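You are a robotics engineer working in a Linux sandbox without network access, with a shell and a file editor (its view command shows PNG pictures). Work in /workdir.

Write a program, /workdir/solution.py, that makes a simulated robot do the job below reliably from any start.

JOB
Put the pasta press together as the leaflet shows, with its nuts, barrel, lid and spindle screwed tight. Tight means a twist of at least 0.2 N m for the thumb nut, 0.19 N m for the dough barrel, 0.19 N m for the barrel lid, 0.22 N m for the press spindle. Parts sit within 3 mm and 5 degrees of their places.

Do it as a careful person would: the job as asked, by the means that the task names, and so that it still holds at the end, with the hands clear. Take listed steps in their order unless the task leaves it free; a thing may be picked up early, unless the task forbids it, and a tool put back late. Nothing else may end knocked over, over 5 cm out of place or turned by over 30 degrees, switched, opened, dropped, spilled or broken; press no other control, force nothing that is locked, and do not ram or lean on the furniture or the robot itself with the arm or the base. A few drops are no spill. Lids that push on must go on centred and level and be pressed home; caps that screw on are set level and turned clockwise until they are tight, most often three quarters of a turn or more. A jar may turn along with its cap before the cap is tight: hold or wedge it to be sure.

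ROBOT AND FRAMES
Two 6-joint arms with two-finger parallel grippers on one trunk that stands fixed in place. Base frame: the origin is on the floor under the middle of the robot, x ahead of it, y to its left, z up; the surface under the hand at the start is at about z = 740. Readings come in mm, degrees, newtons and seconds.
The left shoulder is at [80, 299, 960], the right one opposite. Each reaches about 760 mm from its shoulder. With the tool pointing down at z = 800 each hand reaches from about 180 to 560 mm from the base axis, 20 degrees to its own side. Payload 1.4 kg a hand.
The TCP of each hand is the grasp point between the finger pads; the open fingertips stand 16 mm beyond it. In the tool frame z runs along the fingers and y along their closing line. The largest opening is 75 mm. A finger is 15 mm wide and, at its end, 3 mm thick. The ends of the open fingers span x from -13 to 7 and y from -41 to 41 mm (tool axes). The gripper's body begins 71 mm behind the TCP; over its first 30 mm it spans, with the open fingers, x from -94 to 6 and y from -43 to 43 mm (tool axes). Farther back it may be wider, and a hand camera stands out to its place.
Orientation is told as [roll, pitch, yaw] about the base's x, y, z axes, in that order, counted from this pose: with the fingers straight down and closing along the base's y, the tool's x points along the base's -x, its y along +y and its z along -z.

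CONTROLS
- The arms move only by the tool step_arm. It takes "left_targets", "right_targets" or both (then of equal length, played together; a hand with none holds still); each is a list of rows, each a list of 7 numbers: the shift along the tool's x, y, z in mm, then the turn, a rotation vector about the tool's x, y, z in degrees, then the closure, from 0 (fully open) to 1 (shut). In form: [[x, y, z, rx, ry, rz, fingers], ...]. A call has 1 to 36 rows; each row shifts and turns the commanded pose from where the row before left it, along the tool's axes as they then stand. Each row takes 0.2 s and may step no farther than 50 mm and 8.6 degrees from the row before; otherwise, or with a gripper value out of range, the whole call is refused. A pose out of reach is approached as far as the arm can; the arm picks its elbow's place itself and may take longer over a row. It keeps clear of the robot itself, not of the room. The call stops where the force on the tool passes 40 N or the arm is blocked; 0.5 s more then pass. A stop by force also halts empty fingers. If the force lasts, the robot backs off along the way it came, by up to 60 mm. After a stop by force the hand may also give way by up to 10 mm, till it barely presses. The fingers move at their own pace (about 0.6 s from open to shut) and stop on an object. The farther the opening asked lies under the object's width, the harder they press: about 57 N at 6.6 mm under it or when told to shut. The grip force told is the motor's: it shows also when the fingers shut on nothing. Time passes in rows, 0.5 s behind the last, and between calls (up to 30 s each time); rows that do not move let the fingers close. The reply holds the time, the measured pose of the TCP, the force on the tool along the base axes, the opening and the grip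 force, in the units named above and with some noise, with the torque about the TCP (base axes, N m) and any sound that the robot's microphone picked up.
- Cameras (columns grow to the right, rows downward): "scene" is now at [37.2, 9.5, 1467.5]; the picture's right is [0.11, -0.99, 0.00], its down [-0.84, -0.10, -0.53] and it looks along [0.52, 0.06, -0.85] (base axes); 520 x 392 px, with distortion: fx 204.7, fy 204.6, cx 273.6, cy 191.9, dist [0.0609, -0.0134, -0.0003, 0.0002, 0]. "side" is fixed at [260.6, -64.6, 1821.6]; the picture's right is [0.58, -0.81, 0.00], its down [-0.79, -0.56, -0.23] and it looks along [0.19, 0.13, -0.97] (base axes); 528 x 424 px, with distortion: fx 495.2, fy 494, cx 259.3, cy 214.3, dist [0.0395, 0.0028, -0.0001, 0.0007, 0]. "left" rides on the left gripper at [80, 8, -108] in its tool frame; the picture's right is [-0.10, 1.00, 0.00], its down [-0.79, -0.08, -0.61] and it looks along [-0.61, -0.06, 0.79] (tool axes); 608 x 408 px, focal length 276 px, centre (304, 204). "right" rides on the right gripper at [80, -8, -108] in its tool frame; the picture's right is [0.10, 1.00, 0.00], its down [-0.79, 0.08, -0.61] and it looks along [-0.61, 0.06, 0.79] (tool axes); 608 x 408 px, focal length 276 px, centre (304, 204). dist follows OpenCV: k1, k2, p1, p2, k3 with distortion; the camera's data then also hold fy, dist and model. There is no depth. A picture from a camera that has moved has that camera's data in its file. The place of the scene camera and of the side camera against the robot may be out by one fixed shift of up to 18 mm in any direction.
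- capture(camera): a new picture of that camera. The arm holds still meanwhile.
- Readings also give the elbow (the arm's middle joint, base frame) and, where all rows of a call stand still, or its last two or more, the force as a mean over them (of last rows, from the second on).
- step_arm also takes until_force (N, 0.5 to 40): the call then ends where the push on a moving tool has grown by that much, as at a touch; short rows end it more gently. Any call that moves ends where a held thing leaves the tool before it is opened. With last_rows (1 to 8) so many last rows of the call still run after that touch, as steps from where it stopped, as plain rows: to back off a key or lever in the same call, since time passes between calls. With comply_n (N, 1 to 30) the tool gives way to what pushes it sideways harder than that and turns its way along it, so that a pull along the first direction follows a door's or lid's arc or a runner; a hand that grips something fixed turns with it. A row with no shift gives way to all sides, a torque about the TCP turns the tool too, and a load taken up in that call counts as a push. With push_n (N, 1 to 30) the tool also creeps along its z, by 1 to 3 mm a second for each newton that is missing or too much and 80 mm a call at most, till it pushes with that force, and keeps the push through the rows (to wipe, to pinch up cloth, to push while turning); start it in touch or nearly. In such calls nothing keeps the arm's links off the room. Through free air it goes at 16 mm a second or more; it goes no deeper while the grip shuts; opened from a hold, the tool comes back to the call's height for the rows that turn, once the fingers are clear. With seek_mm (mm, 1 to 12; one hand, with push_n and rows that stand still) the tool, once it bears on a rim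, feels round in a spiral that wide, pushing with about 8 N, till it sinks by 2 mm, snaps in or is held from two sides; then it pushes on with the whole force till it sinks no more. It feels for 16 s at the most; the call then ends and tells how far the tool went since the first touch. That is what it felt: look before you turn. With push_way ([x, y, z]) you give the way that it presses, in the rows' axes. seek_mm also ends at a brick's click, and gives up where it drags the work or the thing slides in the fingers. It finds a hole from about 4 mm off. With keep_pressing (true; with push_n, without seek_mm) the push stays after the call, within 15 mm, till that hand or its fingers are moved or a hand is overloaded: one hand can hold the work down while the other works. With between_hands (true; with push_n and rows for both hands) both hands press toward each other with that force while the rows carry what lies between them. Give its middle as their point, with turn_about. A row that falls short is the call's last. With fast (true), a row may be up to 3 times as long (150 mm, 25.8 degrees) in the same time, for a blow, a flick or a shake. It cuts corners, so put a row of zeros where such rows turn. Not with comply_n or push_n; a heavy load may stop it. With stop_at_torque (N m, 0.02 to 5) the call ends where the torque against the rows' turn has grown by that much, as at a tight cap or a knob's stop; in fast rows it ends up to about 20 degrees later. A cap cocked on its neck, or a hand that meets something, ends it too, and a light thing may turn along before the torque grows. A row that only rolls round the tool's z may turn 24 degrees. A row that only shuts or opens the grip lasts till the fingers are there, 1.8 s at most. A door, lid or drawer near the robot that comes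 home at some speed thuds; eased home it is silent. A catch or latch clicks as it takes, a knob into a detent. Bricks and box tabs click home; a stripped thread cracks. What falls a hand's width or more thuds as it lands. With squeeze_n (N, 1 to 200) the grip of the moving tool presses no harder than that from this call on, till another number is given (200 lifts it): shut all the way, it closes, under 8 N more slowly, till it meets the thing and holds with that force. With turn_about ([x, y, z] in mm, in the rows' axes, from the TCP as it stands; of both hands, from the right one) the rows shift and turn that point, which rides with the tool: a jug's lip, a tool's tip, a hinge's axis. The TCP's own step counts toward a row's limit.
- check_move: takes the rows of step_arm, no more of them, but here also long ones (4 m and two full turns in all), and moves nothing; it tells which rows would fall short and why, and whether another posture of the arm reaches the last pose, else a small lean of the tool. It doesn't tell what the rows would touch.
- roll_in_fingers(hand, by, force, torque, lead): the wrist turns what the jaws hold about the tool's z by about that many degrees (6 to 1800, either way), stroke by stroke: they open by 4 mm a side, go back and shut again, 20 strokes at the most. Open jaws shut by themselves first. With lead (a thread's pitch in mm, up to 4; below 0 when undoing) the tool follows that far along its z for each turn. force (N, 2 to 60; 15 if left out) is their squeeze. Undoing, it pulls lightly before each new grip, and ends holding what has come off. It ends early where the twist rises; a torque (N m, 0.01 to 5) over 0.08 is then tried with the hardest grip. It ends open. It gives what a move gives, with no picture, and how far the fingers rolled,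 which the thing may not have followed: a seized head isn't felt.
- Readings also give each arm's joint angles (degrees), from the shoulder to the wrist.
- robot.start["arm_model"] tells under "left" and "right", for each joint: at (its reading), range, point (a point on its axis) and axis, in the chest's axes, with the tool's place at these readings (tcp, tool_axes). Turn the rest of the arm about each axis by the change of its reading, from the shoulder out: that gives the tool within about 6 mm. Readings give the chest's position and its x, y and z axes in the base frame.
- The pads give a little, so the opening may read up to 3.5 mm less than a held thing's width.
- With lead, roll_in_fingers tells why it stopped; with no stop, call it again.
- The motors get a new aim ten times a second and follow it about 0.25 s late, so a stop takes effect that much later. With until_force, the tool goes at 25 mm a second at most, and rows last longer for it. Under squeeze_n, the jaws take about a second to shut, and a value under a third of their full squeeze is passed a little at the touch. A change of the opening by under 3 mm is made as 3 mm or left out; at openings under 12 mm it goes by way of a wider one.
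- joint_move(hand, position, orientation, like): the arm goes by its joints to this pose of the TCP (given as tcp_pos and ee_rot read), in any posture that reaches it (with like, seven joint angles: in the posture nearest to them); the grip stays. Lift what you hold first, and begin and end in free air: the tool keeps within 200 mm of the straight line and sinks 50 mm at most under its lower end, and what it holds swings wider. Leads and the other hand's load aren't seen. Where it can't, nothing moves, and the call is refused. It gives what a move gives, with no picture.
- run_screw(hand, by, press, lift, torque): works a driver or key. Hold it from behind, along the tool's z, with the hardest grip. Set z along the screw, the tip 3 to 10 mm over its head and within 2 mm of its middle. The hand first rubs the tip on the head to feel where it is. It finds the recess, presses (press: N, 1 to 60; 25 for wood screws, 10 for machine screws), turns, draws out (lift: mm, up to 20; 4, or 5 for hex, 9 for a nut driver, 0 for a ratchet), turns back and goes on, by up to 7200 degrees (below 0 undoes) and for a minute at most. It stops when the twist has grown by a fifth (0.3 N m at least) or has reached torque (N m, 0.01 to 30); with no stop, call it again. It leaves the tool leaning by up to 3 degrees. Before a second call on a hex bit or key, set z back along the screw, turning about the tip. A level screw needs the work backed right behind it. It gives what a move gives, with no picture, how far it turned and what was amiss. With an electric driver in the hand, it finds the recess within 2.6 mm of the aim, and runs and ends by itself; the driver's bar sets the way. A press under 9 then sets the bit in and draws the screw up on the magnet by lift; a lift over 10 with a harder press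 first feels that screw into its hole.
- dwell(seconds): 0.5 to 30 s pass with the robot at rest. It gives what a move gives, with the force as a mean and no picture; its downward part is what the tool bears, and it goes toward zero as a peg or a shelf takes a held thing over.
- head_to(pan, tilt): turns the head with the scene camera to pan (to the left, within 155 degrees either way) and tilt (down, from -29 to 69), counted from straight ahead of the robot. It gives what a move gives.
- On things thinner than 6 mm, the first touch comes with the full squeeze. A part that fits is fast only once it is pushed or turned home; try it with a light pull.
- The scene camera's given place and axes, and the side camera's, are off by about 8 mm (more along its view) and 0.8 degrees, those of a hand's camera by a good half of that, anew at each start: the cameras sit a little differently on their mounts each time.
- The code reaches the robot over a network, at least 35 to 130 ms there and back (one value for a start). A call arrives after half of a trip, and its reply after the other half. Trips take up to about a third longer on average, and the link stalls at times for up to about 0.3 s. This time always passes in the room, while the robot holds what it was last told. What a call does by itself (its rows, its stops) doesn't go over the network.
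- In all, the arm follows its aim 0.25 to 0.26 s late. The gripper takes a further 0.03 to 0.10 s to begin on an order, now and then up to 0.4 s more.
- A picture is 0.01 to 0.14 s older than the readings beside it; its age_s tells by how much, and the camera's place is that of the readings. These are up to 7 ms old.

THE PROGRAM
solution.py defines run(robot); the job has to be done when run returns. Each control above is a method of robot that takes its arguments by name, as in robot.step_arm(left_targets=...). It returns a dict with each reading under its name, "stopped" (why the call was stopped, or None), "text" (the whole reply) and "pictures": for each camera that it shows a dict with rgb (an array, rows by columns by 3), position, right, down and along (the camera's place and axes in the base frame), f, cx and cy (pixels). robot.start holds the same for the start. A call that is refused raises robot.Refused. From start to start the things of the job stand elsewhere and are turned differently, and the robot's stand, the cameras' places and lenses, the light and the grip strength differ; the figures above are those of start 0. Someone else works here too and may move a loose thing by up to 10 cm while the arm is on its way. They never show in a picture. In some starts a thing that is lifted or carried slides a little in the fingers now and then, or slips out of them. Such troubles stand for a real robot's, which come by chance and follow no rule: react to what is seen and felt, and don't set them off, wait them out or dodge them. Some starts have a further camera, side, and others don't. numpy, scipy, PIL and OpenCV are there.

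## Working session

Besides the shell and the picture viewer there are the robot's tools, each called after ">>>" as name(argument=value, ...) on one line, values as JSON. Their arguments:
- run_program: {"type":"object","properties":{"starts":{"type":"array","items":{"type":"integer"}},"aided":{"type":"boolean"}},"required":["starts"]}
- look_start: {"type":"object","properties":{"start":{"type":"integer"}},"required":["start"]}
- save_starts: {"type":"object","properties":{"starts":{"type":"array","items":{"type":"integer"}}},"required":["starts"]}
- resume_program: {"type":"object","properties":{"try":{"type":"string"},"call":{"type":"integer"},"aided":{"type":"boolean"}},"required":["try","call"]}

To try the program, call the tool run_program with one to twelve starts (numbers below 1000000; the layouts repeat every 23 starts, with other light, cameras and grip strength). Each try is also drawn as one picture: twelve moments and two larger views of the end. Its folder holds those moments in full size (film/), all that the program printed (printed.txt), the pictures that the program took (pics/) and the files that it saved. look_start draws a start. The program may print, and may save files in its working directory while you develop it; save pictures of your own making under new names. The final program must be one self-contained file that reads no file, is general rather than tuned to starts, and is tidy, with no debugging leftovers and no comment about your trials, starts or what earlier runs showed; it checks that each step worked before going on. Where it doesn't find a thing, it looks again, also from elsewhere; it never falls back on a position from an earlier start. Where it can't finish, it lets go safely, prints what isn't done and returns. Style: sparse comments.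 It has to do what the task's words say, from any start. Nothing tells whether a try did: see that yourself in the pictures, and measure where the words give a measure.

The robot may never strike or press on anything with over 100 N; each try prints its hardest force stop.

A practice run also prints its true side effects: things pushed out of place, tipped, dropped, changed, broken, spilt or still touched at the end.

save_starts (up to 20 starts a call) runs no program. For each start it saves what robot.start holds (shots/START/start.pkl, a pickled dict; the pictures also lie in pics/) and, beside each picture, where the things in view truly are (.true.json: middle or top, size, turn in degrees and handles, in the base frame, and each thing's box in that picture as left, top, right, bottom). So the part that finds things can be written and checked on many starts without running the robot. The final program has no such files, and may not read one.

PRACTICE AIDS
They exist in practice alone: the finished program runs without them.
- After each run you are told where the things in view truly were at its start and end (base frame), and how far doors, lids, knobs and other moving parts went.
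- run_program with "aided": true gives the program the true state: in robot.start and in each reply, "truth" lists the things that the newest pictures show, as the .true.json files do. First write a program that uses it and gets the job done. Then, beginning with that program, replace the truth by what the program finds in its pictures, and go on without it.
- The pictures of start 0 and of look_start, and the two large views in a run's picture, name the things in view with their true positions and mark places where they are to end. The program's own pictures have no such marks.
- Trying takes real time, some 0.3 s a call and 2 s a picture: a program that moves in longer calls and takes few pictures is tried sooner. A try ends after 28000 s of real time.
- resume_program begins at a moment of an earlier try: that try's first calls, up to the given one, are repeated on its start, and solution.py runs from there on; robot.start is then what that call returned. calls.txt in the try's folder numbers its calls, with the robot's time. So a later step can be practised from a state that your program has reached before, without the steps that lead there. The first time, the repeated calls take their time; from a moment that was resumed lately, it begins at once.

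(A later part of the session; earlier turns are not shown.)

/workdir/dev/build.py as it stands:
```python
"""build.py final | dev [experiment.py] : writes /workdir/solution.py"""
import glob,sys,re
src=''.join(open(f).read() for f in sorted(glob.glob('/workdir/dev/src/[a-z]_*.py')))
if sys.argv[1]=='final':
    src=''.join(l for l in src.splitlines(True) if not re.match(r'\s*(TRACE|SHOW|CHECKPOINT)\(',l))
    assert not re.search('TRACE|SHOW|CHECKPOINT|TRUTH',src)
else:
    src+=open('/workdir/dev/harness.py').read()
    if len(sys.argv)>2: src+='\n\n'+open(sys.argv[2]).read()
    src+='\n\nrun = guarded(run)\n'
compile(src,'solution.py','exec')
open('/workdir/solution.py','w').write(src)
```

```bash
cd /workdir/runs; for s in 95 96 99 103; do echo "== $s"; cat 036_start$s/printed.txt | cut -c1-250 | tail -8; tail -12 036_start$s/out.txt | cut -c1-200; done; ls -t ../dev/exp | head -4; cat ../dev/exp/x40.py
```

```text
== 95
Setback: test
die 90 [([397.0, 158.0, 749.0], 180, 23)]
131s #68 SETBACK test
147s #75 look base:0.87 leg:0.69 leg:0.89 plate:0.93 nut:0.93 nut:0.98 barrel:0.95 piston:0.91 lid:0.98
157s #79 look dish:0.99 barrel:0.87 piston:0.98 lid:0.99 spindle:0.98
160s #81 look barrel:0.90 piston:0.82 lid:0.99
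160s #81 spots [(0.54, array([391., 162., 740.])), (0.53, array([391., 162., 740.]))] [(0.38, array([386., 174.])), (0.15, array([362., 326.])), (0.14, array([320., -90.])), (0.14, array([422., 326.])
165s #83 look dish:0.98 die:0.92 barrel:0.83
168s #85 look base:0.87 dish:0.96 nut:0.87 die:0.93 barrel:0.95 piston:0.87
173s #87 look base:0.65 die:0.91 barrel:0.94 lid:0.95
173s #87 best pose [(0, 195), (90, -8)]
173s #87 examined die [0.92 0.93 0.9  0.92 0.93 0.91] [391.3  161.87 748.85] 0.01 
173s #87 RESULT die 90 [391.3  161.87 740.1 ] 0.01 [([397.0, 158.0, 749.0], 180, 23)]
173s #87 END cpu 57
== 96
Setback: test
die 180 [([207.0, 65.0, 749.0], 180, 34)]
208s #103 CHECKPOINT toppled
208s #103 SETBACK test
214s #107 look base:0.89 dish:0.72 leg:0.84 leg:0.88 plate:0.96 nut:0.94 die:0.16 piston:0.91 lid:0.98 spindle:0.91
218s #109 look base:0.95 leg:0.98 leg:1.00 plate:1.00 nut:0.41 holder:0.97
223s #111 look base:0.90 leg:0.94 leg:0.96 nut:0.98 lid:0.97 spindle:0.90
223s #111 spots [(0.39, array([199.,  70., 740.]))] [(0.19, array([226.,  62.])), (0.11, array([ 234., -272.])), (0.11, array([146., 214.])), (0.1, array([144., 152.]))]
230s #113 examined die [] [199.32  69.99 748.75] 0.0 
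239s #116 look leg:0.81 leg:0.80 die:0.13
239s #116 best pose [(0, 45), (90, 12)]
239s #116 examined die [0.88 0.88] [199.43  69.38 748.73] 0.0 
239s #116 RESULT die 180 [199.43  69.38 739.98] 0.0 [([207.0, 65.0, 749.0], 180, 34)]
239s #116 END cpu 62
== 99
Setback: the right arm was stopped: out of reach
piston 90 [([211.0, -12.0, 762.0], 90, 70)]
CRASH (step)
    ~~~~~~~~~~~^^^^^^
  File "solution.py", line 2116, in persist
    raise Setback("too many setbacks")
<run_path>.Setback: too many setbacks

284s #138 RESULT piston 90 [220.3  -32.39 772.76] 91.85 [([211.0, -12.0, 762.0], 90, 70)]
Traceback (most recent call last):
  File "solution.py", line 2277, in run
    body(robot)
    ~~~~^^^^^^^
  File "solution.py", line 2376, in run
    job.persist(step)
    ~~~~~~~~~~~^^^^^^
  File "solution.py", line 2116, in persist
    raise Setback("too many setbacks")
<run_path>.Setback: too many setbacks
284s #138 END cpu 53
== 103
Setback: the right arm was stopped: out of reach
piston 180 [([337.0, 62.0, 761.0], 180, -3)]
CRASH (step)
    ~~~~~~~~~~~^^^^^^
  File "solution.py", line 2116, in persist
    raise Setback("too many setbacks")
<run_path>.Setback: too many setbacks

299s #158 RESULT piston 180 [347.62  59.35 740.  ] 0.0 [([337.0, 62.0, 761.0], 180, -3)]
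Traceback (most recent call last):
  File "solution.py", line 2277, in run
    body(robot)
    ~~~~^^^^^^^
  File "solution.py", line 2376, in run
    job.persist(step)
    ~~~~~~~~~~~^^^^^^
  File "solution.py", line 2116, in persist
    raise Setback("too many setbacks")
<run_path>.Setback: too many setbacks
299s #158 END cpu 68
cap650.py
x41.py
x40.py
x10.py
CASES = [("leg", 90), ("nut", 90), ("nut", 180), ("die", 90), ("die", 180), ("barrel", 90), ("barrel", 180), ("piston", 90),
         ("lid", 90), ("lid", 180), ("spindle", 90), ("piston", 180)]


def ALL(kind):
    return [(t["centre"], t["tilt"], round(t["yaw"])) for t in DEV["truth"] if NAME.get(t["name"]) == kind]


def run(robot):
    kind, tip = CASES[(int(os.getcwd().split("start")[-1]) - 92) % 12]
    job = Job(robot)
    world = job.world
    DEV["cap"] = 620
    for arm in job.arms:
        arm.sync()
        arm.follow([inverse(arm.side, station(arm.side, *PARK))])
    job.persist(job.find_all)
    CHECKPOINT(job, "surveyed")
    TRACE("CASE", kind, tip)

    def cost(arm, thing, T, grip):
        G = tool_on(T, grip)
        return ease(arm, [G, backed(G, 25), backed(G, 55)], grip.hold.opening, obstacles(world, [thing]))

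    flip = HOLDS[kind][0]._replace(pinch=max(SHAPES[kind].height - HOLDS[kind][0].pinch + 1.5, 2)) if kind != "piston" else Hold(3, 44, 64)

    def topple():
        moves = []
        for arm, thing in product(job.arms, world.all(kind)):
            spots = spare_spots(world, job.free, thing, world.pose(thing)[:2, 3], [arm.side])[:24:12]
            for takes in list(plan_takes(arm, thing, (30, 45))):
                first, take = takes[0]
                for spot, yaw in product(spots, range(0, 360, 20)) if first < np.inf else ():
                    target, put = raised(resting(thing.shape, spot, yaw, 90), 2 if tip == 180 else 30 if take.hold.width == 26 else 14), take._replace(yaw=0)
                    extra = tip == 180 and min(cost(a, thing, target, Grip(90 - 90 * s, s * t, flip)) for a in job.arms for s in (1, -1) for t in (125, 135))
                    moves.append(Move(first + extra + cost(arm, thing, target, put), arm, thing, take, put, target))
        move = cheapest(moves)
        TRACE("TOPPLE", move.cost, move.take, move.target[:3, 3])
        job.take(move)
        try:
            job.set_down(move)
        except Setback as s:
            TRACE("toppling", s)
        return move.thing

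    def invert(thing):
        moves, T = [], world.pose(thing)
        hold = HOLDS[kind][0]
        hold = hold._replace(pinch=max(thing.shape.height - hold.pinch + 1.5, 2))
        for arm, tilt, s in product(job.arms, (125, 135, 145), (1, -1)):
            take = Grip(90 - 90 * s, s * tilt, flip)
            first = cost(arm, thing, T, take)
            for spot, yaw in product(spare_spots(world, job.free, thing, T[:2, 3], [arm.side])[:24:12], range(0, 360, 20)) if first < np.inf else ():
                target, put = raised(resting(thing.shape, spot, 0, 180), 3), take._replace(yaw=yaw)
                moves.append(Move(first + cost(arm, thing, target, put), arm, thing, take, put, target))
        move = cheapest(moves) if moves else None
        TRACE("INVERT", move and (move.cost, move.take, move.target[:3, 3]))
        if move and move.cost < np.inf:
            job.take(move)
            try:
                job.set_down(move)
            except Setback as s:
                TRACE("inverting", s)

    for attempt in range(3):
        try:
            if attempt:
                job.recover()
            thing = topple()
            break
        except Setback as s:
            TRACE("SETBACK", s)
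    TRACE("LIES", ALL(kind))
    try:
        if tip == 180:
            if not seen(thing):
                Hands.refind(job, thing)
            invert(thing)
    except Setback as s:
        TRACE("SETBACK", s)
    TRACE("LIES", ALL(kind))
    CHECKPOINT(job, "toppled")
    world.x[thing.slot][:2] += [25, -30]
    job.busy, first = thing, [True]

    def step():
        if first:
            first.pop()
            raise Setback("test")
    try:
        job.persist(step)
    finally:
        TRACE("RESULT", kind, tip, world.pose(thing)[:3, 3], lean(world.pose(thing)), ALL(kind))
        print(kind, tip, ALL(kind))
```

```bash
cd /workdir/dev; python build.py final; python lint.py; wc /workdir/solution.py; cp /workdir/solution.py /workdir/dev/solution_048.py; grep -n "#" /workdir/solution.py | head -100
```

```text
once: ['run']
attrs never read set()
long []
  2169  13593 105146 /workdir/solution.py
21:# ---------------------------------------------------------------- frames
94:# ---------------------------------------------------------------- arm kinematics
152:# An arm's errors: joint offsets, sag, backlash, shoulder place, camera mount and a local rest.
178:# ---------------------------------------------------------------- the parts
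185:        self.tubes = tubes      # x, y, inner radius, outer radius, foot, top
186:        self.patches = patches  # colour, inner radius, outer radius, z
187:        self.period = period    # the turn after which it looks the same; 0 if round
193:# Edges. One that often does not show is faint: its absence counts for little.
245:# How far from upright each part can come to rest after a fall.
273:# A finger's corners in the tool frame; y counts outward from its pad.
332:# ---------------------------------------------------------------- pictures
353:        self.image = cv2.GaussianBlur(np.float32(shot["rgb"][:300]), (0, 0), .7)  # below lies the gripper
473:        self.parent = None  # None on the table, a side while held, or the thing it is fixed to
477:        self.misses, self.patience = 0, 2  # pictures in a row that fail to show it, and how many it takes to count
492:        self.strangers = []  # tubes round whatever else stands on the table
688:            # Neighbouring points share their errors, so a thing counts as a few points only.
704:# ---------------------------------------------------------------- finding things
897:# ---------------------------------------------------------------- clearance
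923:# The robot's own stand, neck and shoulders.
967:# ---------------------------------------------------------------- moving an arm
972:    TRAIL = np.array([.3, 1.3, 1.05, 1.4, 1.05, .95])  # how far a moving joint trails its command
973:    GIVE = np.array([0, .025, .07, .31, .31, .31])  # degrees for each N mm of load per degree
978:        self.breakaway = np.array([1.05, 2.3, 1.7, 1.8, 1.55, 1.4])  # the pulse that just moves a resting joint
1060:            except Setback:  # too near the robot itself
1209:# ---------------------------------------------------------------- planning
1211:PINCH = np.array([-1.0, 0, 7])  # the middle of the pads' ends, in the tool frame
1212:HEEL = np.array([-94.0, 0, -71])  # the corner of the gripper's body
1214:# The ways to hold each part: the height of the pinch, the width there, the opening to come with, the side of the
1215:# fingers that the dish's middle lies on, and how far short the fingers stop.
1224:# The heights of a part's foot over the table where it meets its place and where it sits, and how far it is led in.
1229:# For each thread: its pitch and length, how far the hand turns to either side, and how far it rises to turn back.
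1233:TURNED_IN = ("nut", "barrel", "lid")  # these find their threads only while they turn
1485:    lead = np.r_[(site - middle) * 60 / left, 0]  # the soft arm is commanded this far ahead
1505:# ---------------------------------------------------------------- looking, taking and putting
1507:# Poses from which the left hand looks over the table: x, y, z, yaw, tilt. The right hand mirrors them.
1512:FLOORS = dict(base=(12, 95), dish=(20,), plate=(82,), barrel=(159,))  # where a falling part may land on the press
1513:GAZE = np.array([-.61, 0, .79])  # where the camera looks, past the TCP
1843:# ---------------------------------------------------------------- the job
1846:TIGHT = .65  # N m as read, with up to a third of it lost in the wrist's friction
```

>>> run_program(starts=[212,213,214,215,216,217,218,219,220,221,222,223])

```text
start 212: the program ran to its end; ended at 1301 s after 706 calls; force stops 0; side effects: none; picture: runs/048_start212/film.png
truly, at the start (base frame, mm): pasta press base middle [520.0, -19.0, 787.0], turned -89.0 degrees; pasta dish middle [522.0, 347.0, 753.0], turned 10.0 degrees; three-armed plate middle [645.0, -216.0, 749.0], turned -86.0 degrees; wooden leg middle [345.0, -135.0, 770.0], turned -58.0 degrees; wooden leg middle [495.0, -211.0, 770.0], turned -118.0 degrees; wooden leg middle [537.0, -143.0, 770.0], turned -24.0 degrees; pasta die middle [408.0, 126.0, 749.0], turned 35.0 degrees; dough piston middle [658.0, 56.0, 761.0], turned 170.0 degrees; dough barrel middle [528.0, 225.0, 778.0], turned -5.0 degrees; barrel lid middle [661.0, 302.0, 751.0], turned 166.0 degrees; press spindle middle [387.0, -368.0, 767.0], turned 114.0 degrees; thumb nut middle [421.0, -464.0, 747.0], turned -34.0 degrees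; thumb nut middle [380.0, -206.0, 747.0], turned -32.0 degrees; thumb nut middle [439.0, -169.0, 747.0], turned 22.0 degrees; spindle holder middle [525.0, -365.0, 755.0], turned -90.0 degrees
truly, at the end (base frame, mm): pasta press base middle [295.0, -15.0, 787.0], turned -123.0 degrees; pasta dish middle [294.0, -15.0, 767.0], turned -66.0 degrees; three-armed plate middle [297.0, 2.0, 823.0], turned -4.0 degrees; wooden leg middle [350.0, -51.0, 784.0], turned -50.0 degrees; wooden leg middle [236.0, -45.0, 784.0], turned -87.0 degrees; wooden leg middle [299.0, 50.0, 784.0], turned 13.0 degrees; pasta die middle [295.0, -14.0, 831.0], turned 7.0 degrees; dough piston middle [295.0, -15.0, 861.0], turned 138.0 degrees; dough barrel middle [296.0, -15.0, 861.0], turned 76.0 degrees; barrel lid middle [296.0, -15.0, 900.0], turned 166.0 degrees; press spindle middle [296.0, -15.0, 912.0], turned -135.0 degrees; thumb nut middle [350.0, -51.0, 829.0], turned 77.0 degrees; thumb nut middle [299.0, 51.0, 829.0], turned 50.0 degrees; thumb nut middle [236.0, -45.0, 829.0], turned 101.0 degrees; spindle holder middle [525.0, -365.0, 755.0], turned -90.0 degrees; fine juice sieve middle [500.0, -685.0, 753.0], turned -90.0 degrees
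Setback: the plate is not where it was
The pasta press is put together.

start 213: the program ran to its end; ended at 1361 s after 751 calls; force stops 0; side effects: none; picture: runs/048_start213/film.png
truly, at the start (base frame, mm): pasta press base middle [578.0, -135.0, 787.0], turned -4.0 degrees; pasta dish middle [445.0, 87.0, 753.0], turned 116.0 degrees; three-armed plate middle [644.0, -339.0, 749.0], turned -95.0 degrees; wooden leg middle [541.0, -326.0, 770.0], turned 66.0 degrees; wooden leg middle [449.0, -58.0, 770.0], turned -70.0 degrees; wooden leg middle [437.0, -472.0, 770.0], turned -74.0 degrees; pasta die middle [499.0, 226.0, 749.0], turned 27.0 degrees; dough piston middle [669.0, 122.0, 761.0], turned -135.0 degrees; dough barrel middle [604.0, 15.0, 778.0], turned -60.0 degrees; barrel lid middle [663.0, 216.0, 751.0], turned 177.0 degrees; press spindle middle [484.0, -359.0, 767.0], turned 88.0 degrees; thumb nut middle [316.0, -170.0, 747.0], turned 54.0 degrees; thumb nut middle [396.0, -132.0, 747.0], turned -75.0 degrees; thumb nut middle [403.0, -321.0, 747.0], turned -147.0 degrees
truly, at the end (base frame, mm): pasta press base middle [277.0, -33.0, 787.0], turned -11.0 degrees; pasta dish middle [277.0, -34.0, 767.0], turned -167.0 degrees; three-armed plate middle [280.0, -17.0, 823.0], turned -11.0 degrees; wooden leg middle [216.0, -55.0, 784.0], turned 126.0 degrees; wooden leg middle [327.0, -76.0, 784.0], turned -72.0 degrees; wooden leg middle [290.0, 31.0, 784.0], turned 4.0 degrees; pasta die middle [277.0, -33.0, 831.0], turned -21.0 degrees; dough piston middle [276.0, -33.0, 861.0], turned -175.0 degrees; dough barrel middle [277.0, -34.0, 861.0], turned 4.0 degrees; barrel lid middle [277.0, -34.0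, 900.0], turned -143.0 degrees; press spindle middle [277.0, -34.0, 912.0], turned -142.0 degrees; thumb nut middle [289.0, 32.0, 829.0], turned 135.0 degrees; thumb nut middle [327.0, -76.0, 829.0], turned -21.0 degrees; thumb nut middle [215.0, -55.0, 829.0], turned -50.0 degrees; spindle holder middle [525.0, -465.0, 755.0], turned -90.0 degrees; small reamer cone middle [565.0, -645.0, 760.0], turned -90.0 degrees
Setback: the right arm was stopped: stopped in row 4 (right hand): the held thing left the tool; the commanded pose is now the measured one
The pasta press is put together.

start 214: the program ran to its end; ended at 1317 s after 729 calls; force stops 0; side effects: none; picture: runs/048_start214/film.png
truly, at the start (base frame, mm): pasta press base middle [520.0, 70.0, 787.0], turned -90.0 degrees; pasta dish middle [353.0, 65.0, 753.0], turned -85.0 degrees; three-armed plate middle [552.0, -142.0, 749.0], turned -87.0 degrees; wooden leg middle [647.0, -34.0, 770.0], turned 94.0 degrees; wooden leg middle [470.0, -342.0, 770.0], turned -16.0 degrees; wooden leg middle [698.0, -205.0, 770.0], turned 152.0 degrees; pasta die middle [350.0, 269.0, 749.0], turned -176.0 degrees; dough piston middle [444.0, 203.0, 761.0], turned 62.0 degrees; dough barrel middle [633.0, 249.0, 778.0], turned 140.0 degrees; barrel lid middle [566.0, 353.0, 751.0], turned -148.0 degrees; press spindle middle [271.0, -105.0, 767.0], turned 128.0 degrees; thumb nut middle [380.0, -108.0, 747.0], turned 176.0 degrees; thumb nut middle [292.0, -280.0, 747.0], turned -134.0 degrees; thumb nut middle [678.0, -276.0, 747.0], turned -42.0 degrees; fine juice sieve middle [500.0, -585.0, 753.0], turned -90.0 degrees; small reamer cone middle [565.0, -445.0, 760.0],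 turned -90.0 degrees
truly, at the end (base frame, mm): pasta press base middle [297.0, 25.0, 787.0], turned -48.0 degrees; pasta dish middle [296.0, 25.0, 767.0], turned -108.0 degrees; three-armed plate middle [310.0, 36.0, 823.0], turned -49.0 degrees; wooden leg middle [347.0, 68.0, 784.0], turned 122.0 degrees; wooden leg middle [310.0, -40.0, 784.0], turned 33.0 degrees; wooden leg middle [235.0, 46.0, 784.0], turned -129.0 degrees; pasta die middle [297.0, 25.0, 831.0], turned 139.0 degrees; dough piston middle [297.0, 25.0, 861.0], turned 26.0 degrees; dough barrel middle [297.0, 25.0, 861.0], turned 165.0 degrees; barrel lid middle [297.0, 25.0, 900.0], turned 128.0 degrees; press spindle middle [297.0, 25.0, 912.0], turned 145.0 degrees; thumb nut middle [234.0, 45.0, 829.0], turned -91.0 degrees; thumb nut middle [310.0, -40.0, 829.0], turned -51.0 degrees; thumb nut middle [346.0, 68.0, 829.0], turned 50.0 degrees; fine juice sieve middle [500.0, -585.0, 753.0], turned -90.0 degrees; small reamer cone middle [565.0, -445.0, 760.0], turned -90.0 degrees
Setback: the nut is not where it was
The pasta press is put together.

start 215: the program ran to its end; ended at 1331 s after 713 calls; force stops 0; side effects: none; picture: runs/048_start215/film.png
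truly, at the start (base frame, mm): pasta press base middle [524.0, 17.0, 787.0], turned -97.0 degrees; pasta dish middle [563.0, 195.0, 753.0], turned -77.0 degrees; three-armed plate middle [669.0, -167.0, 749.0], turned -91.0 degrees; wooden leg middle [532.0, -178.0, 770.0], turned -55.0 degrees; wooden leg middle [353.0, -47.0, 770.0], turned -172.0 degrees; wooden leg middle [305.0, -102.0, 770.0], turned 97.0 degrees; pasta die middle [709.0, 197.0, 749.0], turned 11.0 degrees; dough piston middle [411.0, 196.0, 761.0], turned -15.0 degrees; dough barrel middle [697.0, 91.0, 778.0], turned 22.0 degrees; barrel lid middle [569.0, 321.0, 751.0], turned -44.0 degrees; press spindle middle [793.0, -281.0, 767.0], turned -89.0 degrees; thumb nut middle [534.0, -115.0, 747.0], turned 156.0 degrees; thumb nut middle [492.0, -284.0, 747.0], turned -57.0 degrees; thumb nut middle [387.0, -322.0, 747.0], turned -81.0 degrees; spindle holder middle [575.0, -315.0, 755.0], turned -90.0 degrees; fine juice sieve middle [550.0, -635.0, 753.0], turned -90.0 degrees
truly, at the end (base frame, mm): pasta press base middle [293.0, 30.0, 787.0], turned -151.0 degrees; pasta dish middle [292.0, 30.0, 767.0], turned -151.0 degrees; three-armed plate middle [302.0, 44.0, 823.0], turned -31.0 degrees; wooden leg middle [324.0, -29.0, 784.0], turned -25.0 degrees; wooden leg middle [227.0, 30.0, 784.0], turned -151.0 degrees; wooden leg middle [326.0, 87.0, 784.0], turned 117.0 degrees; pasta die middle [293.0, 30.0, 831.0], turned -42.0 degrees; dough piston middle [293.0, 30.0, 861.0], turned -48.0 degrees; dough barrel middle [293.0, 30.0, 861.0], turned 57.0 degrees; barrel lid middle [293.0, 30.0, 900.0], turned -120.0 degrees; press spindle middle [293.0, 30.0, 912.0], turned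 -53.0 degrees; thumb nut middle [327.0, 86.0, 829.0], turned -46.0 degrees; thumb nut middle [325.0, -28.0, 829.0], turned 30.0 degrees; thumb nut middle [227.0, 31.0, 829.0], turned 54.0 degrees; fine juice sieve middle [550.0, -635.0, 753.0], turned -90.0 degrees
The pasta press is put together.

start 216: the program ran to its end; ended at 1386 s after 768 calls; force stops 0; side effects: none; picture: runs/048_start216/film.png
truly, at the start (base frame, mm): pasta press base middle [559.0, 28.0, 787.0], turned -86.0 degrees; pasta dish middle [455.0, 199.0, 753.0], turned 104.0 degrees; three-armed plate middle [652.0, -152.0, 749.0], turned -90.0 degrees; wooden leg middle [489.0, -172.0, 770.0], turned 34.0 degrees; wooden leg middle [628.0, -260.0, 770.0], turned 122.0 degrees; wooden leg middle [340.0, 50.0, 770.0], turned -91.0 degrees; pasta die middle [272.0, 91.0, 749.0], turned -42.0 degrees; dough piston middle [579.0, 219.0, 761.0], turned -116.0 degrees; dough barrel middle [707.0, 366.0, 778.0], turned 105.0 degrees; barrel lid middle [441.0, 332.0, 751.0], turned -53.0 degrees; press spindle middle [462.0, -273.0, 767.0], turned 120.0 degrees; thumb nut middle [444.0, -384.0, 747.0], turned -100.0 degrees; thumb nut middle [411.0, 46.0, 747.0], turned 131.0 degrees; thumb nut middle [490.0, -95.0, 747.0], turned 152.0 degrees; spindle holder middle [525.0, -315.0, 755.0], turned -90.0 degrees; small reamer cone middle [565.0, -495.0, 760.0], turned -90.0 degrees
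truly, at the end (base frame, mm): pasta press base middle [311.0, 11.0, 787.0], turned -80.0 degrees; pasta dish middle [311.0, 12.0, 767.0], turned 42.0 degrees; three-armed plate middle [327.0, 14.0, 823.0], turned -80.0 degrees; wooden leg middle [269.0, 61.0, 784.0], turned 78.0 degrees; wooden leg middle [376.0, 22.0, 784.0], turned 165.0 degrees; wooden leg middle [288.0, -51.0, 784.0], turned -96.0 degrees; pasta die middle [310.0, 11.0, 831.0], turned -52.0 degrees; dough piston middle [311.0, 10.0, 861.0], turned -153.0 degrees; dough barrel middle [311.0, 11.0, 861.0], turned 119.0 degrees; barrel lid middle [311.0, 11.0, 900.0], turned -43.0 degrees; press spindle middle [311.0, 11.0, 912.0], turned -133.0 degrees; thumb nut middle [269.0, 62.0, 829.0], turned 16.0 degrees; thumb nut middle [289.0, -51.0, 829.0], turned 177.0 degrees; thumb nut middle [376.0, 22.0, 829.0], turned -99.0 degrees; fine juice sieve middle [500.0, -635.0, 753.0], turned -90.0 degrees; small reamer cone middle [565.0, -495.0, 760.0], turned -90.0 degrees
Setback: the dish is no longer seen on the table
The pasta press is put together.

start 217: the program ran to its end; ended at 1420 s after 752 calls; force stops 0; side effects: none; picture: runs/048_start217/film.png
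truly, at the start (base frame, mm): pasta press base middle [597.0, 64.0, 787.0], turned 95.0 degrees; pasta dish middle [311.0, 190.0, 753.0], turned -89.0 degrees; three-armed plate middle [647.0, -162.0, 749.0], turned -104.0 degrees; wooden leg middle [447.0, -228.0, 770.0], turned 176.0 degrees; wooden leg middle [715.0, 76.0, 770.0], turned -17.0 degrees; wooden leg middle [462.0, 89.0, 770.0], turned -61.0 degrees; pasta die middle [523.0, 190.0, 749.0], turned -179.0 degrees; dough piston middle [473.0, 268.0, 761.0], turned 129.0 degrees; dough barrel middle [529.0, 409.0, 778.0], turned -106.0 degrees; barrel lid middle [673.0, 295.0, 751.0], turned -128.0 degrees; press spindle middle [721.0, -325.0, 767.0], turned -56.0 degrees; thumb nut middle [546.0, -391.0, 747.0], turned -2.0 degrees; thumb nut middle [468.0, -69.0, 747.0], turned -14.0 degrees; thumb nut middle [524.0, -176.0, 747.0], turned 98.0 degrees; spindle holder middle [575.0, -315.0, 755.0], turned -90.0 degrees; fine juice sieve middle [550.0, -635.0, 753.0], turned -90.0 degrees
truly, at the end (base frame, mm): pasta press base middle [297.0, 23.0, 787.0], turned 76.0 degrees; pasta dish middle [297.0, 22.0, 767.0], turned -61.0 degrees; three-armed plate middle [310.0, 35.0, 823.0], turned -44.0 degrees; wooden leg middle [316.0, -41.0, 784.0], turned -149.0 degrees; wooden leg middle [343.0, 71.0, 784.0], turned -50.0 degrees; wooden leg middle [233.0, 39.0, 784.0], turned -93.0 degrees; pasta die middle [298.0, 23.0, 831.0], turned 145.0 degrees; dough piston middle [298.0, 22.0, 861.0], turned 84.0 degrees; dough barrel middle [298.0, 23.0, 861.0], turned -5.0 degrees; barrel lid middle [298.0, 23.0, 900.0], turned -111.0 degrees; press spindle middle [298.0, 23.0, 912.0], turned 19.0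 degrees; thumb nut middle [343.0, 71.0, 829.0], turned -171.0 degrees; thumb nut middle [316.0, -40.0, 829.0], turned 91.0 degrees; thumb nut middle [233.0, 38.0, 829.0], turned -101.0 degrees; fine juice sieve middle [550.0, -635.0, 753.0], turned -90.0 degrees
The pasta press is put together.

start 218: the program ran to its end; ended at 1446 s after 815 calls; force stops 0; side effects: none; picture: runs/048_start218/film.png
truly, at the start (base frame, mm): pasta press base middle [618.0, 3.0, 787.0], turned -177.0 degrees; pasta dish middle [418.0, 202.0, 753.0], turned 129.0 degrees; three-armed plate middle [530.0, -203.0, 749.0], turned -90.0 degrees; wooden leg middle [734.0, -332.0, 770.0], turned 74.0 degrees; wooden leg middle [420.0, -115.0, 770.0], turned -172.0 degrees; wooden leg middle [387.0, -312.0, 770.0], turned 81.0 degrees; pasta die middle [468.0, 65.0, 749.0], turned -164.0 degrees; dough piston middle [362.0, 19.0, 761.0], turned -109.0 degrees; dough barrel middle [666.0, 184.0, 778.0], turned 25.0 degrees; barrel lid middle [611.0, 339.0, 751.0], turned -161.0 degrees; press spindle middle [449.0, -384.0, 767.0], turned 32.0 degrees; thumb nut middle [299.0, -66.0, 747.0], turned -61.0 degrees; thumb nut middle [380.0, -54.0, 747.0], turned 57.0 degrees; thumb nut middle [489.0, -57.0, 747.0], turned -153.0 degrees; spindle holder middle [525.0, -365.0, 755.0], turned -90.0 degrees
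truly, at the end (base frame, mm): pasta press base middle [298.0, 27.0, 787.0], turned -174.0 degrees; pasta dish middle [297.0, 26.0, 767.0], turned -171.0 degrees; three-armed plate middle [312.0, 37.0, 823.0], turned -55.0 degrees; wooden leg middle [238.0, 55.0, 784.0], turned 162.0 degrees; wooden leg middle [351.0, 65.0, 784.0], turned -147.0 degrees; wooden leg middle [304.0, -39.0, 784.0], turned 132.0 degrees; pasta die middle [298.0, 28.0, 831.0], turned 175.0 degrees; dough piston middle [299.0, 27.0, 861.0], turned -101.0 degrees; dough barrel middle [299.0, 27.0, 861.0], turned 55.0 degrees; barrel lid middle [299.0, 27.0, 900.0], turned -143.0 degrees; press spindle middle [299.0, 27.0, 912.0], turned 66.0 degrees; thumb nut middle [352.0, 66.0, 829.0], turned -11.0 degrees; thumb nut middle [305.0, -38.0, 829.0], turned 111.0 degrees; thumb nut middle [238.0, 54.0, 829.0], turned -76.0 degrees; spindle holder middle [525.0, -365.0, 755.0], turned -90.0 degrees; fine juice sieve middle [500.0, -685.0, 753.0], turned -90.0 degrees
Setback: the piston is no longer seen on the table
The pasta press is put together.

start 219: the program ran to its end; ended at 1306 s after 703 calls; force stops 0; side effects: none; picture: runs/048_start219/film.png
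truly, at the start (base frame, mm): pasta press base middle [407.0, 25.0, 787.0], turned 178.0 degrees; pasta dish middle [540.0, 246.0, 753.0], turned 117.0 degrees; three-armed plate middle [568.0, -215.0, 749.0], turned -159.0 degrees; wooden leg middle [442.0, -464.0, 770.0], turned -123.0 degrees; wooden leg middle [661.0, 90.0, 770.0], turned -102.0 degrees; wooden leg middle [637.0, -78.0, 770.0], turned -91.0 degrees; pasta die middle [476.0, 363.0, 749.0], turned -56.0 degrees; dough piston middle [581.0, 52.0, 761.0], turned 100.0 degrees; dough barrel middle [407.0, 208.0, 778.0], turned -10.0 degrees; barrel lid middle [674.0, 223.0, 751.0], turned 41.0 degrees; press spindle middle [415.0, -373.0, 767.0], turned -170.0 degrees; thumb nut middle [449.0, -223.0, 747.0], turned -92.0 degrees; thumb nut middle [441.0, -289.0, 747.0], turned -128.0 degrees; thumb nut middle [608.0, -354.0, 747.0], turned 142.0 degrees; spindle holder middle [525.0, -365.0, 755.0], turned -90.0 degrees; small reamer cone middle [565.0, -545.0, 760.0], turned -90.0 degrees
truly, at the end (base frame, mm): pasta press base middle [294.0, 38.0, 787.0], turned 161.0 degrees; pasta dish middle [293.0, 39.0, 767.0], turned 67.0 degrees; three-armed plate middle [310.0, 41.0, 823.0], turned -80.0 degrees; wooden leg middle [271.0, -24.0, 784.0], turned -47.0 degrees; wooden leg middle [251.0, 88.0, 784.0], turned -164.0 degrees; wooden leg middle [359.0, 51.0, 784.0], turned -49.0 degrees; pasta die middle [293.0, 38.0, 831.0], turned -111.0 degrees; dough piston middle [294.0, 38.0, 861.0], turned 77.0 degrees; dough barrel middle [294.0, 38.0, 861.0], turned 15.0 degrees; barrel lid middle [294.0, 38.0, 900.0], turned 69.0 degrees; press spindle middle [294.0, 38.0, 912.0], turned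 -115.0 degrees; thumb nut middle [272.0, -24.0, 829.0], turned -18.0 degrees; thumb nut middle [251.0, 88.0, 829.0], turned -21.0 degrees; thumb nut middle [359.0, 50.0, 829.0], turned -112.0 degrees; spindle holder middle [525.0, -365.0, 755.0], turned -90.0 degrees; fine juice sieve middle [500.0, -685.0, 753.0], turned -90.0 degrees
Setback: the dish is not where it was
The pasta press is put together.

start 220: the program ran to its end; ended at 1355 s after 747 calls; force stops 0; side effects: none; picture: runs/048_start220/film.png
truly, at the start (base frame, mm): pasta press base middle [508.0, 67.0, 787.0], turned -89.0 degrees; pasta dish middle [555.0, 233.0, 753.0], turned 9.0 degrees; three-armed plate middle [551.0, -122.0, 749.0], turned -78.0 degrees; wooden leg middle [458.0, -371.0, 770.0], turned 64.0 degrees; wooden leg middle [453.0, 208.0, 770.0], turned -103.0 degrees; wooden leg middle [344.0, -103.0, 770.0], turned -62.0 degrees; pasta die middle [393.0, 433.0, 749.0], turned 2.0 degrees; dough piston middle [360.0, 292.0, 761.0], turned 23.0 degrees; dough barrel middle [267.0, 145.0, 778.0], turned 19.0 degrees; barrel lid middle [644.0, 355.0, 751.0], turned 15.0 degrees; press spindle middle [409.0, -197.0, 767.0], turned -24.0 degrees; thumb nut middle [643.0, -284.0, 747.0], turned -13.0 degrees; thumb nut middle [333.0, 21.0, 747.0], turned -125.0 degrees; thumb nut middle [430.0, -103.0, 747.0], turned -87.0 degrees; fine juice sieve middle [500.0, -585.0, 753.0], turned -90.0 degrees; small reamer cone middle [565.0, -445.0, 760.0], turned -90.0 degrees
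truly, at the end (base frame, mm): pasta press base middle [297.0, 24.0, 787.0], turned -46.0 degrees; pasta dish middle [297.0, 25.0, 767.0], turned -23.0 degrees; three-armed plate middle [310.0, 35.0, 823.0], turned -47.0 degrees; wooden leg middle [345.0, 69.0, 784.0], turned 126.0 degrees; wooden leg middle [313.0, -39.0, 784.0], turned -143.0 degrees; wooden leg middle [234.0, 43.0, 784.0], turned -63.0 degrees; pasta die middle [297.0, 24.0, 831.0], turned -70.0 degrees; dough piston middle [298.0, 24.0, 861.0], turned -25.0 degrees; dough barrel middle [298.0, 24.0, 861.0], turned 69.0 degrees; barrel lid middle [298.0, 24.0, 900.0], turned 31.0 degrees; press spindle middle [298.0, 24.0, 912.0], turned 49.0 degrees; thumb nut middle [345.0, 70.0, 829.0], turned 90.0 degrees; thumb nut middle [234.0, 42.0, 829.0], turned -94.0 degrees; thumb nut middle [313.0, -40.0, 829.0], turned -31.0 degrees; fine juice sieve middle [500.0, -585.0, 753.0], turned -90.0 degrees; small reamer cone middle [565.0, -445.0, 760.0], turned -90.0 degrees
The pasta press is put together.

start 221: the program ran to its end; ended at 1388 s after 729 calls; force stops 0; side effects: none; picture: runs/048_start221/film.png
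truly, at the start (base frame, mm): pasta press base middle [520.0, 70.0, 787.0], turned -90.0 degrees; pasta dish middle [347.0, 97.0, 753.0], turned 19.0 degrees; three-armed plate middle [634.0, -143.0, 749.0], turned -90.0 degrees; wooden leg middle [612.0, 231.0, 770.0], turned -70.0 degrees; wooden leg middle [516.0, -171.0, 770.0], turned -106.0 degrees; wooden leg middle [427.0, -259.0, 770.0], turned -135.0 degrees; pasta die middle [381.0, 415.0, 749.0], turned 53.0 degrees; dough piston middle [239.0, 199.0, 761.0], turned -24.0 degrees; dough barrel middle [664.0, 46.0, 778.0], turned 38.0 degrees; barrel lid middle [471.0, 426.0, 751.0], turned 5.0 degrees; press spindle middle [418.0, -81.0, 767.0], turned -23.0 degrees; thumb nut middle [261.0, -95.0, 747.0], turned -99.0 degrees; thumb nut middle [322.0, -2.0, 747.0], turned 10.0 degrees; thumb nut middle [515.0, -54.0, 747.0], turned -170.0 degrees; spindle holder middle [525.0, -265.0, 755.0], turned -90.0 degrees; small reamer cone middle [565.0, -445.0, 760.0], turned -90.0 degrees
truly, at the end (base frame, mm): pasta press base middle [304.0, 34.0, 787.0], turned -49.0 degrees; pasta dish middle [303.0, 33.0, 767.0], turned 43.0 degrees; three-armed plate middle [317.0, 46.0, 823.0], turned -49.0 degrees; wooden leg middle [353.0, 78.0, 784.0], turned -102.0 degrees; wooden leg middle [241.0, 56.0, 784.0], turned -69.0 degrees; wooden leg middle [317.0, -30.0, 784.0], turned -95.0 degrees; pasta die middle [304.0, 35.0, 831.0], turned -16.0 degrees; dough piston middle [304.0, 36.0, 861.0], turned 10.0 degrees; dough barrel middle [305.0, 35.0, 861.0], turned 77.0 degrees; barrel lid middle [305.0, 35.0, 900.0], turned 4.0 degrees; press spindle middle [305.0, 35.0, 912.0], turned -60.0 degrees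; thumb nut middle [317.0, -31.0, 829.0], turned -116.0 degrees; thumb nut middle [354.0, 78.0, 829.0], turned 64.0 degrees; thumb nut middle [241.0, 55.0, 829.0], turned 171.0 degrees; fine juice sieve middle [500.0, -585.0, 753.0], turned -90.0 degrees; small reamer cone middle [565.0, -445.0, 760.0], turned -90.0 degrees
Setback: the plate is not where it was
The pasta press is put together.

start 222: the program ran to its end; ended at 1543 s after 815 calls; force stops 0; side effects: none; picture: runs/048_start222/film.png
truly, at the start (base frame, mm): pasta press base middle [570.0, -80.0, 787.0], turned -90.0 degrees; pasta dish middle [461.0, 258.0, 753.0], turned -94.0 degrees; three-armed plate middle [680.0, -257.0, 749.0], turned -99.0 degrees; wooden leg middle [482.0, -216.0, 770.0], turned -81.0 degrees; wooden leg middle [705.0, 40.0, 770.0], turned -11.0 degrees; wooden leg middle [438.0, -338.0, 770.0], turned 24.0 degrees; pasta die middle [418.0, 98.0, 749.0], turned -140.0 degrees; dough piston middle [428.0, -35.0, 761.0], turned 108.0 degrees; dough barrel middle [612.0, 83.0, 778.0], turned -9.0 degrees; barrel lid middle [712.0, 176.0, 751.0], turned 105.0 degrees; press spindle middle [507.0, -286.0, 767.0], turned 59.0 degrees; thumb nut middle [540.0, 72.0, 747.0], turned -125.0 degrees; thumb nut middle [401.0, -107.0, 747.0], turned 17.0 degrees; thumb nut middle [326.0, -49.0, 747.0], turned 148.0 degrees; spindle holder middle [575.0, -415.0, 755.0], turned -90.0 degrees
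truly, at the end (base frame, mm): pasta press base middle [296.0, -34.0, 787.0], turned -103.0 degrees; pasta dish middle [295.0, -34.0, 767.0], turned -144.0 degrees; three-armed plate middle [312.0, -38.0, 823.0], turned -103.0 degrees; wooden leg middle [360.0, -50.0, 784.0], turned -53.0 degrees; wooden leg middle [277.0, 30.0, 784.0], turned -89.0 degrees; wooden leg middle [251.0, -83.0, 784.0], turned 81.0 degrees; pasta die middle [296.0, -33.0, 831.0], turned -166.0 degrees; dough piston middle [296.0, -33.0, 861.0], turned 94.0 degrees; dough barrel middle [296.0, -34.0, 861.0], turned 63.0 degrees; barrel lid middle [296.0, -34.0, 900.0], turned 95.0 degrees; press spindle middle [296.0, -34.0, 912.0], turned 58.0 degrees; thumb nut middle [361.0, -49.0, 829.0], turned -65.0 degrees; thumb nut middle [277.0, 29.0, 829.0], turned 88.0 degrees; thumb nut middle [251.0, -82.0, 829.0], turned 160.0 degrees; spindle holder middle [575.0, -415.0, 755.0], turned -90.0 degrees
The pasta press is put together.

start 223: the program ran to its end; ended at 1337 s after 730 calls; force stops 0; side effects: none; picture: runs/048_start223/film.png
truly, at the start (base frame, mm): pasta press base middle [520.0, -130.0, 787.0], turned -90.0 degrees; pasta dish middle [416.0, 48.0, 753.0], turned -100.0 degrees; three-armed plate middle [647.0, -307.0, 749.0], turned -97.0 degrees; wooden leg middle [438.0, -405.0, 770.0], turned -159.0 degrees; wooden leg middle [369.0, -93.0, 770.0], turned -163.0 degrees; wooden leg middle [649.0, -433.0, 770.0], turned 75.0 degrees; pasta die middle [469.0, 217.0, 749.0], turned -98.0 degrees; dough piston middle [662.0, -64.0, 761.0], turned -10.0 degrees; dough barrel middle [616.0, 146.0, 778.0], turned 176.0 degrees; barrel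 lid middle [632.0, 28.0, 751.0], turned -163.0 degrees; press spindle middle [450.0, -311.0, 767.0], turned -87.0 degrees; thumb nut middle [361.0, -307.0, 747.0], turned -166.0 degrees; thumb nut middle [374.0, -238.0, 747.0], turned -93.0 degrees; thumb nut middle [435.0, -558.0, 747.0], turned 62.0 degrees; spindle holder middle [525.0, -465.0, 755.0], turned -90.0 degrees
truly, at the end (base frame, mm): pasta press base middle [291.0, -26.0, 787.0], turned -28.0 degrees; pasta dish middle [290.0, -27.0, 767.0], turned -84.0 degrees; three-armed plate middle [300.0, -12.0, 823.0], turned -28.0 degrees; wooden leg middle [322.0, 31.0, 784.0], turned -92.0 degrees; wooden leg middle [326.0, -83.0, 784.0], turned -134.0 degrees; wooden leg middle [225.0, -28.0, 784.0], turned -173.0 degrees; pasta die middle [291.0, -26.0, 831.0], turned -142.0 degrees; dough piston middle [292.0, -27.0, 861.0], turned 18.0 degrees; dough barrel middle [292.0, -27.0, 861.0], turned -117.0 degrees; barrel lid middle [292.0, -27.0, 900.0], turned -74.0 degrees; press spindle middle [292.0, -27.0, 912.0], turned 36.0 degrees; thumb nut middle [225.0, -28.0, 829.0], turned -38.0 degrees; thumb nut middle [326.0, -82.0, 829.0], turned -22.0 degrees; thumb nut middle [322.0, 32.0, 829.0], turned 166.0 degrees; spindle holder middle [525.0, -465.0, 755.0], turned -90.0 degrees; small reamer cone middle [565.0, -645.0, 760.0], turned -90.0 degrees
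The pasta press is put together.
```

View /workdir/runs/048_start213/film.png

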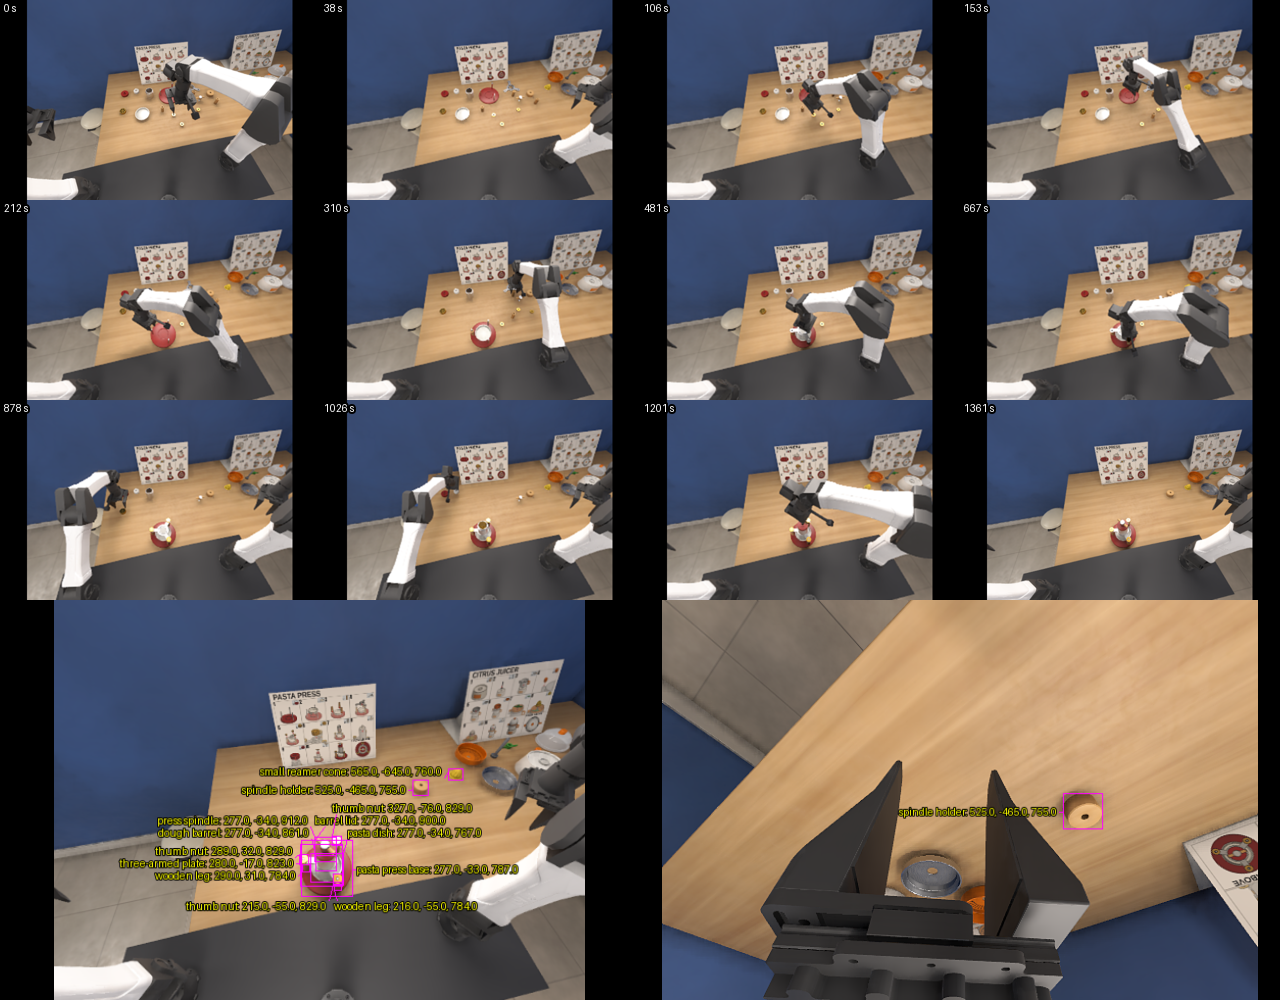

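```bash
cd /workdir/runs; ls 048_start213; head -c 1500 048_start213/calls.txt; echo; grep -c . 048_start213/calls.txt; grep -n -i "torque" 048_start213/calls.txt | cut -c1-400 | tail -20
```

```text
calls.txt
film
film.png
pics
printed.txt
solution.py
1 0.8 s joint_move
2 2.7 s step_arm
3 3.5 s joint_move
4 6.4 s step_arm
5 7.2 s joint_move
6 9.8 s step_arm
7 9.8 s capture
8 13.6 s step_arm
9 13.6 s capture
10 17.8 s step_arm
11 17.9 s capture
12 19.6 s step_arm
13 19.7 s capture
14 21.7 s step_arm
15 21.7 s capture
16 25.3 s step_arm
17 25.3 s capture
18 28.1 s step_arm
19 28.2 s capture
20 30.7 s step_arm
21 30.8 s capture
22 33.0 s step_arm
23 33.0 s capture
24 38.0 s step_arm
25 38.0 s capture
26 39.2 s step_arm
27 40.0 s joint_move
28 42.5 s step_arm
29 42.6 s capture
30 46.4 s step_arm
31 46.4 s capture
32 50.6 s step_arm
33 50.6 s capture
34 52.4 s step_arm
35 52.5 s capture
36 54.5 s step_arm
37 54.5 s capture
38 57.7 s step_arm
39 57.8 s capture
40 60.5 s step_arm
41 60.6 s capture
42 63.2 s step_arm
43 63.2 s capture
44 65.4 s step_arm
45 65.5 s capture
46 70.4 s step_arm
47 70.5 s capture
48 106.0 s step_arm
49 106.1 s capture
50 107.7 s step_arm
51 107.8 s capture
52 109.4 s step_arm
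53 111.4 s step_arm
54 111.5 s capture
55 113.3 s step_arm
56 114.7 s step_arm
57 114.7 s capture
58 117.4 s step_arm
59 117.5 s capture
60 119.0 s step_arm
61 120.3 s step_arm
62 121.4 s step_arm
63 122.5 s step_arm
64 124.3 s step_arm
65 124.4 s capture
66 128.6 s step_arm
67 128.7 s capture
68 130.3 s step_arm
69 130.3 s capture
70 131.7 s step_arm
71 133.2 s step_arm
72 134.2 s step_arm
73 134.2 s capture
74 135.5 s step_arm
75 136.9 s step_arm
76 136.9 s capture
77 140.4 s step_arm
78 140.5 s capture
79 142.0 s step_arm
80 143
751
```

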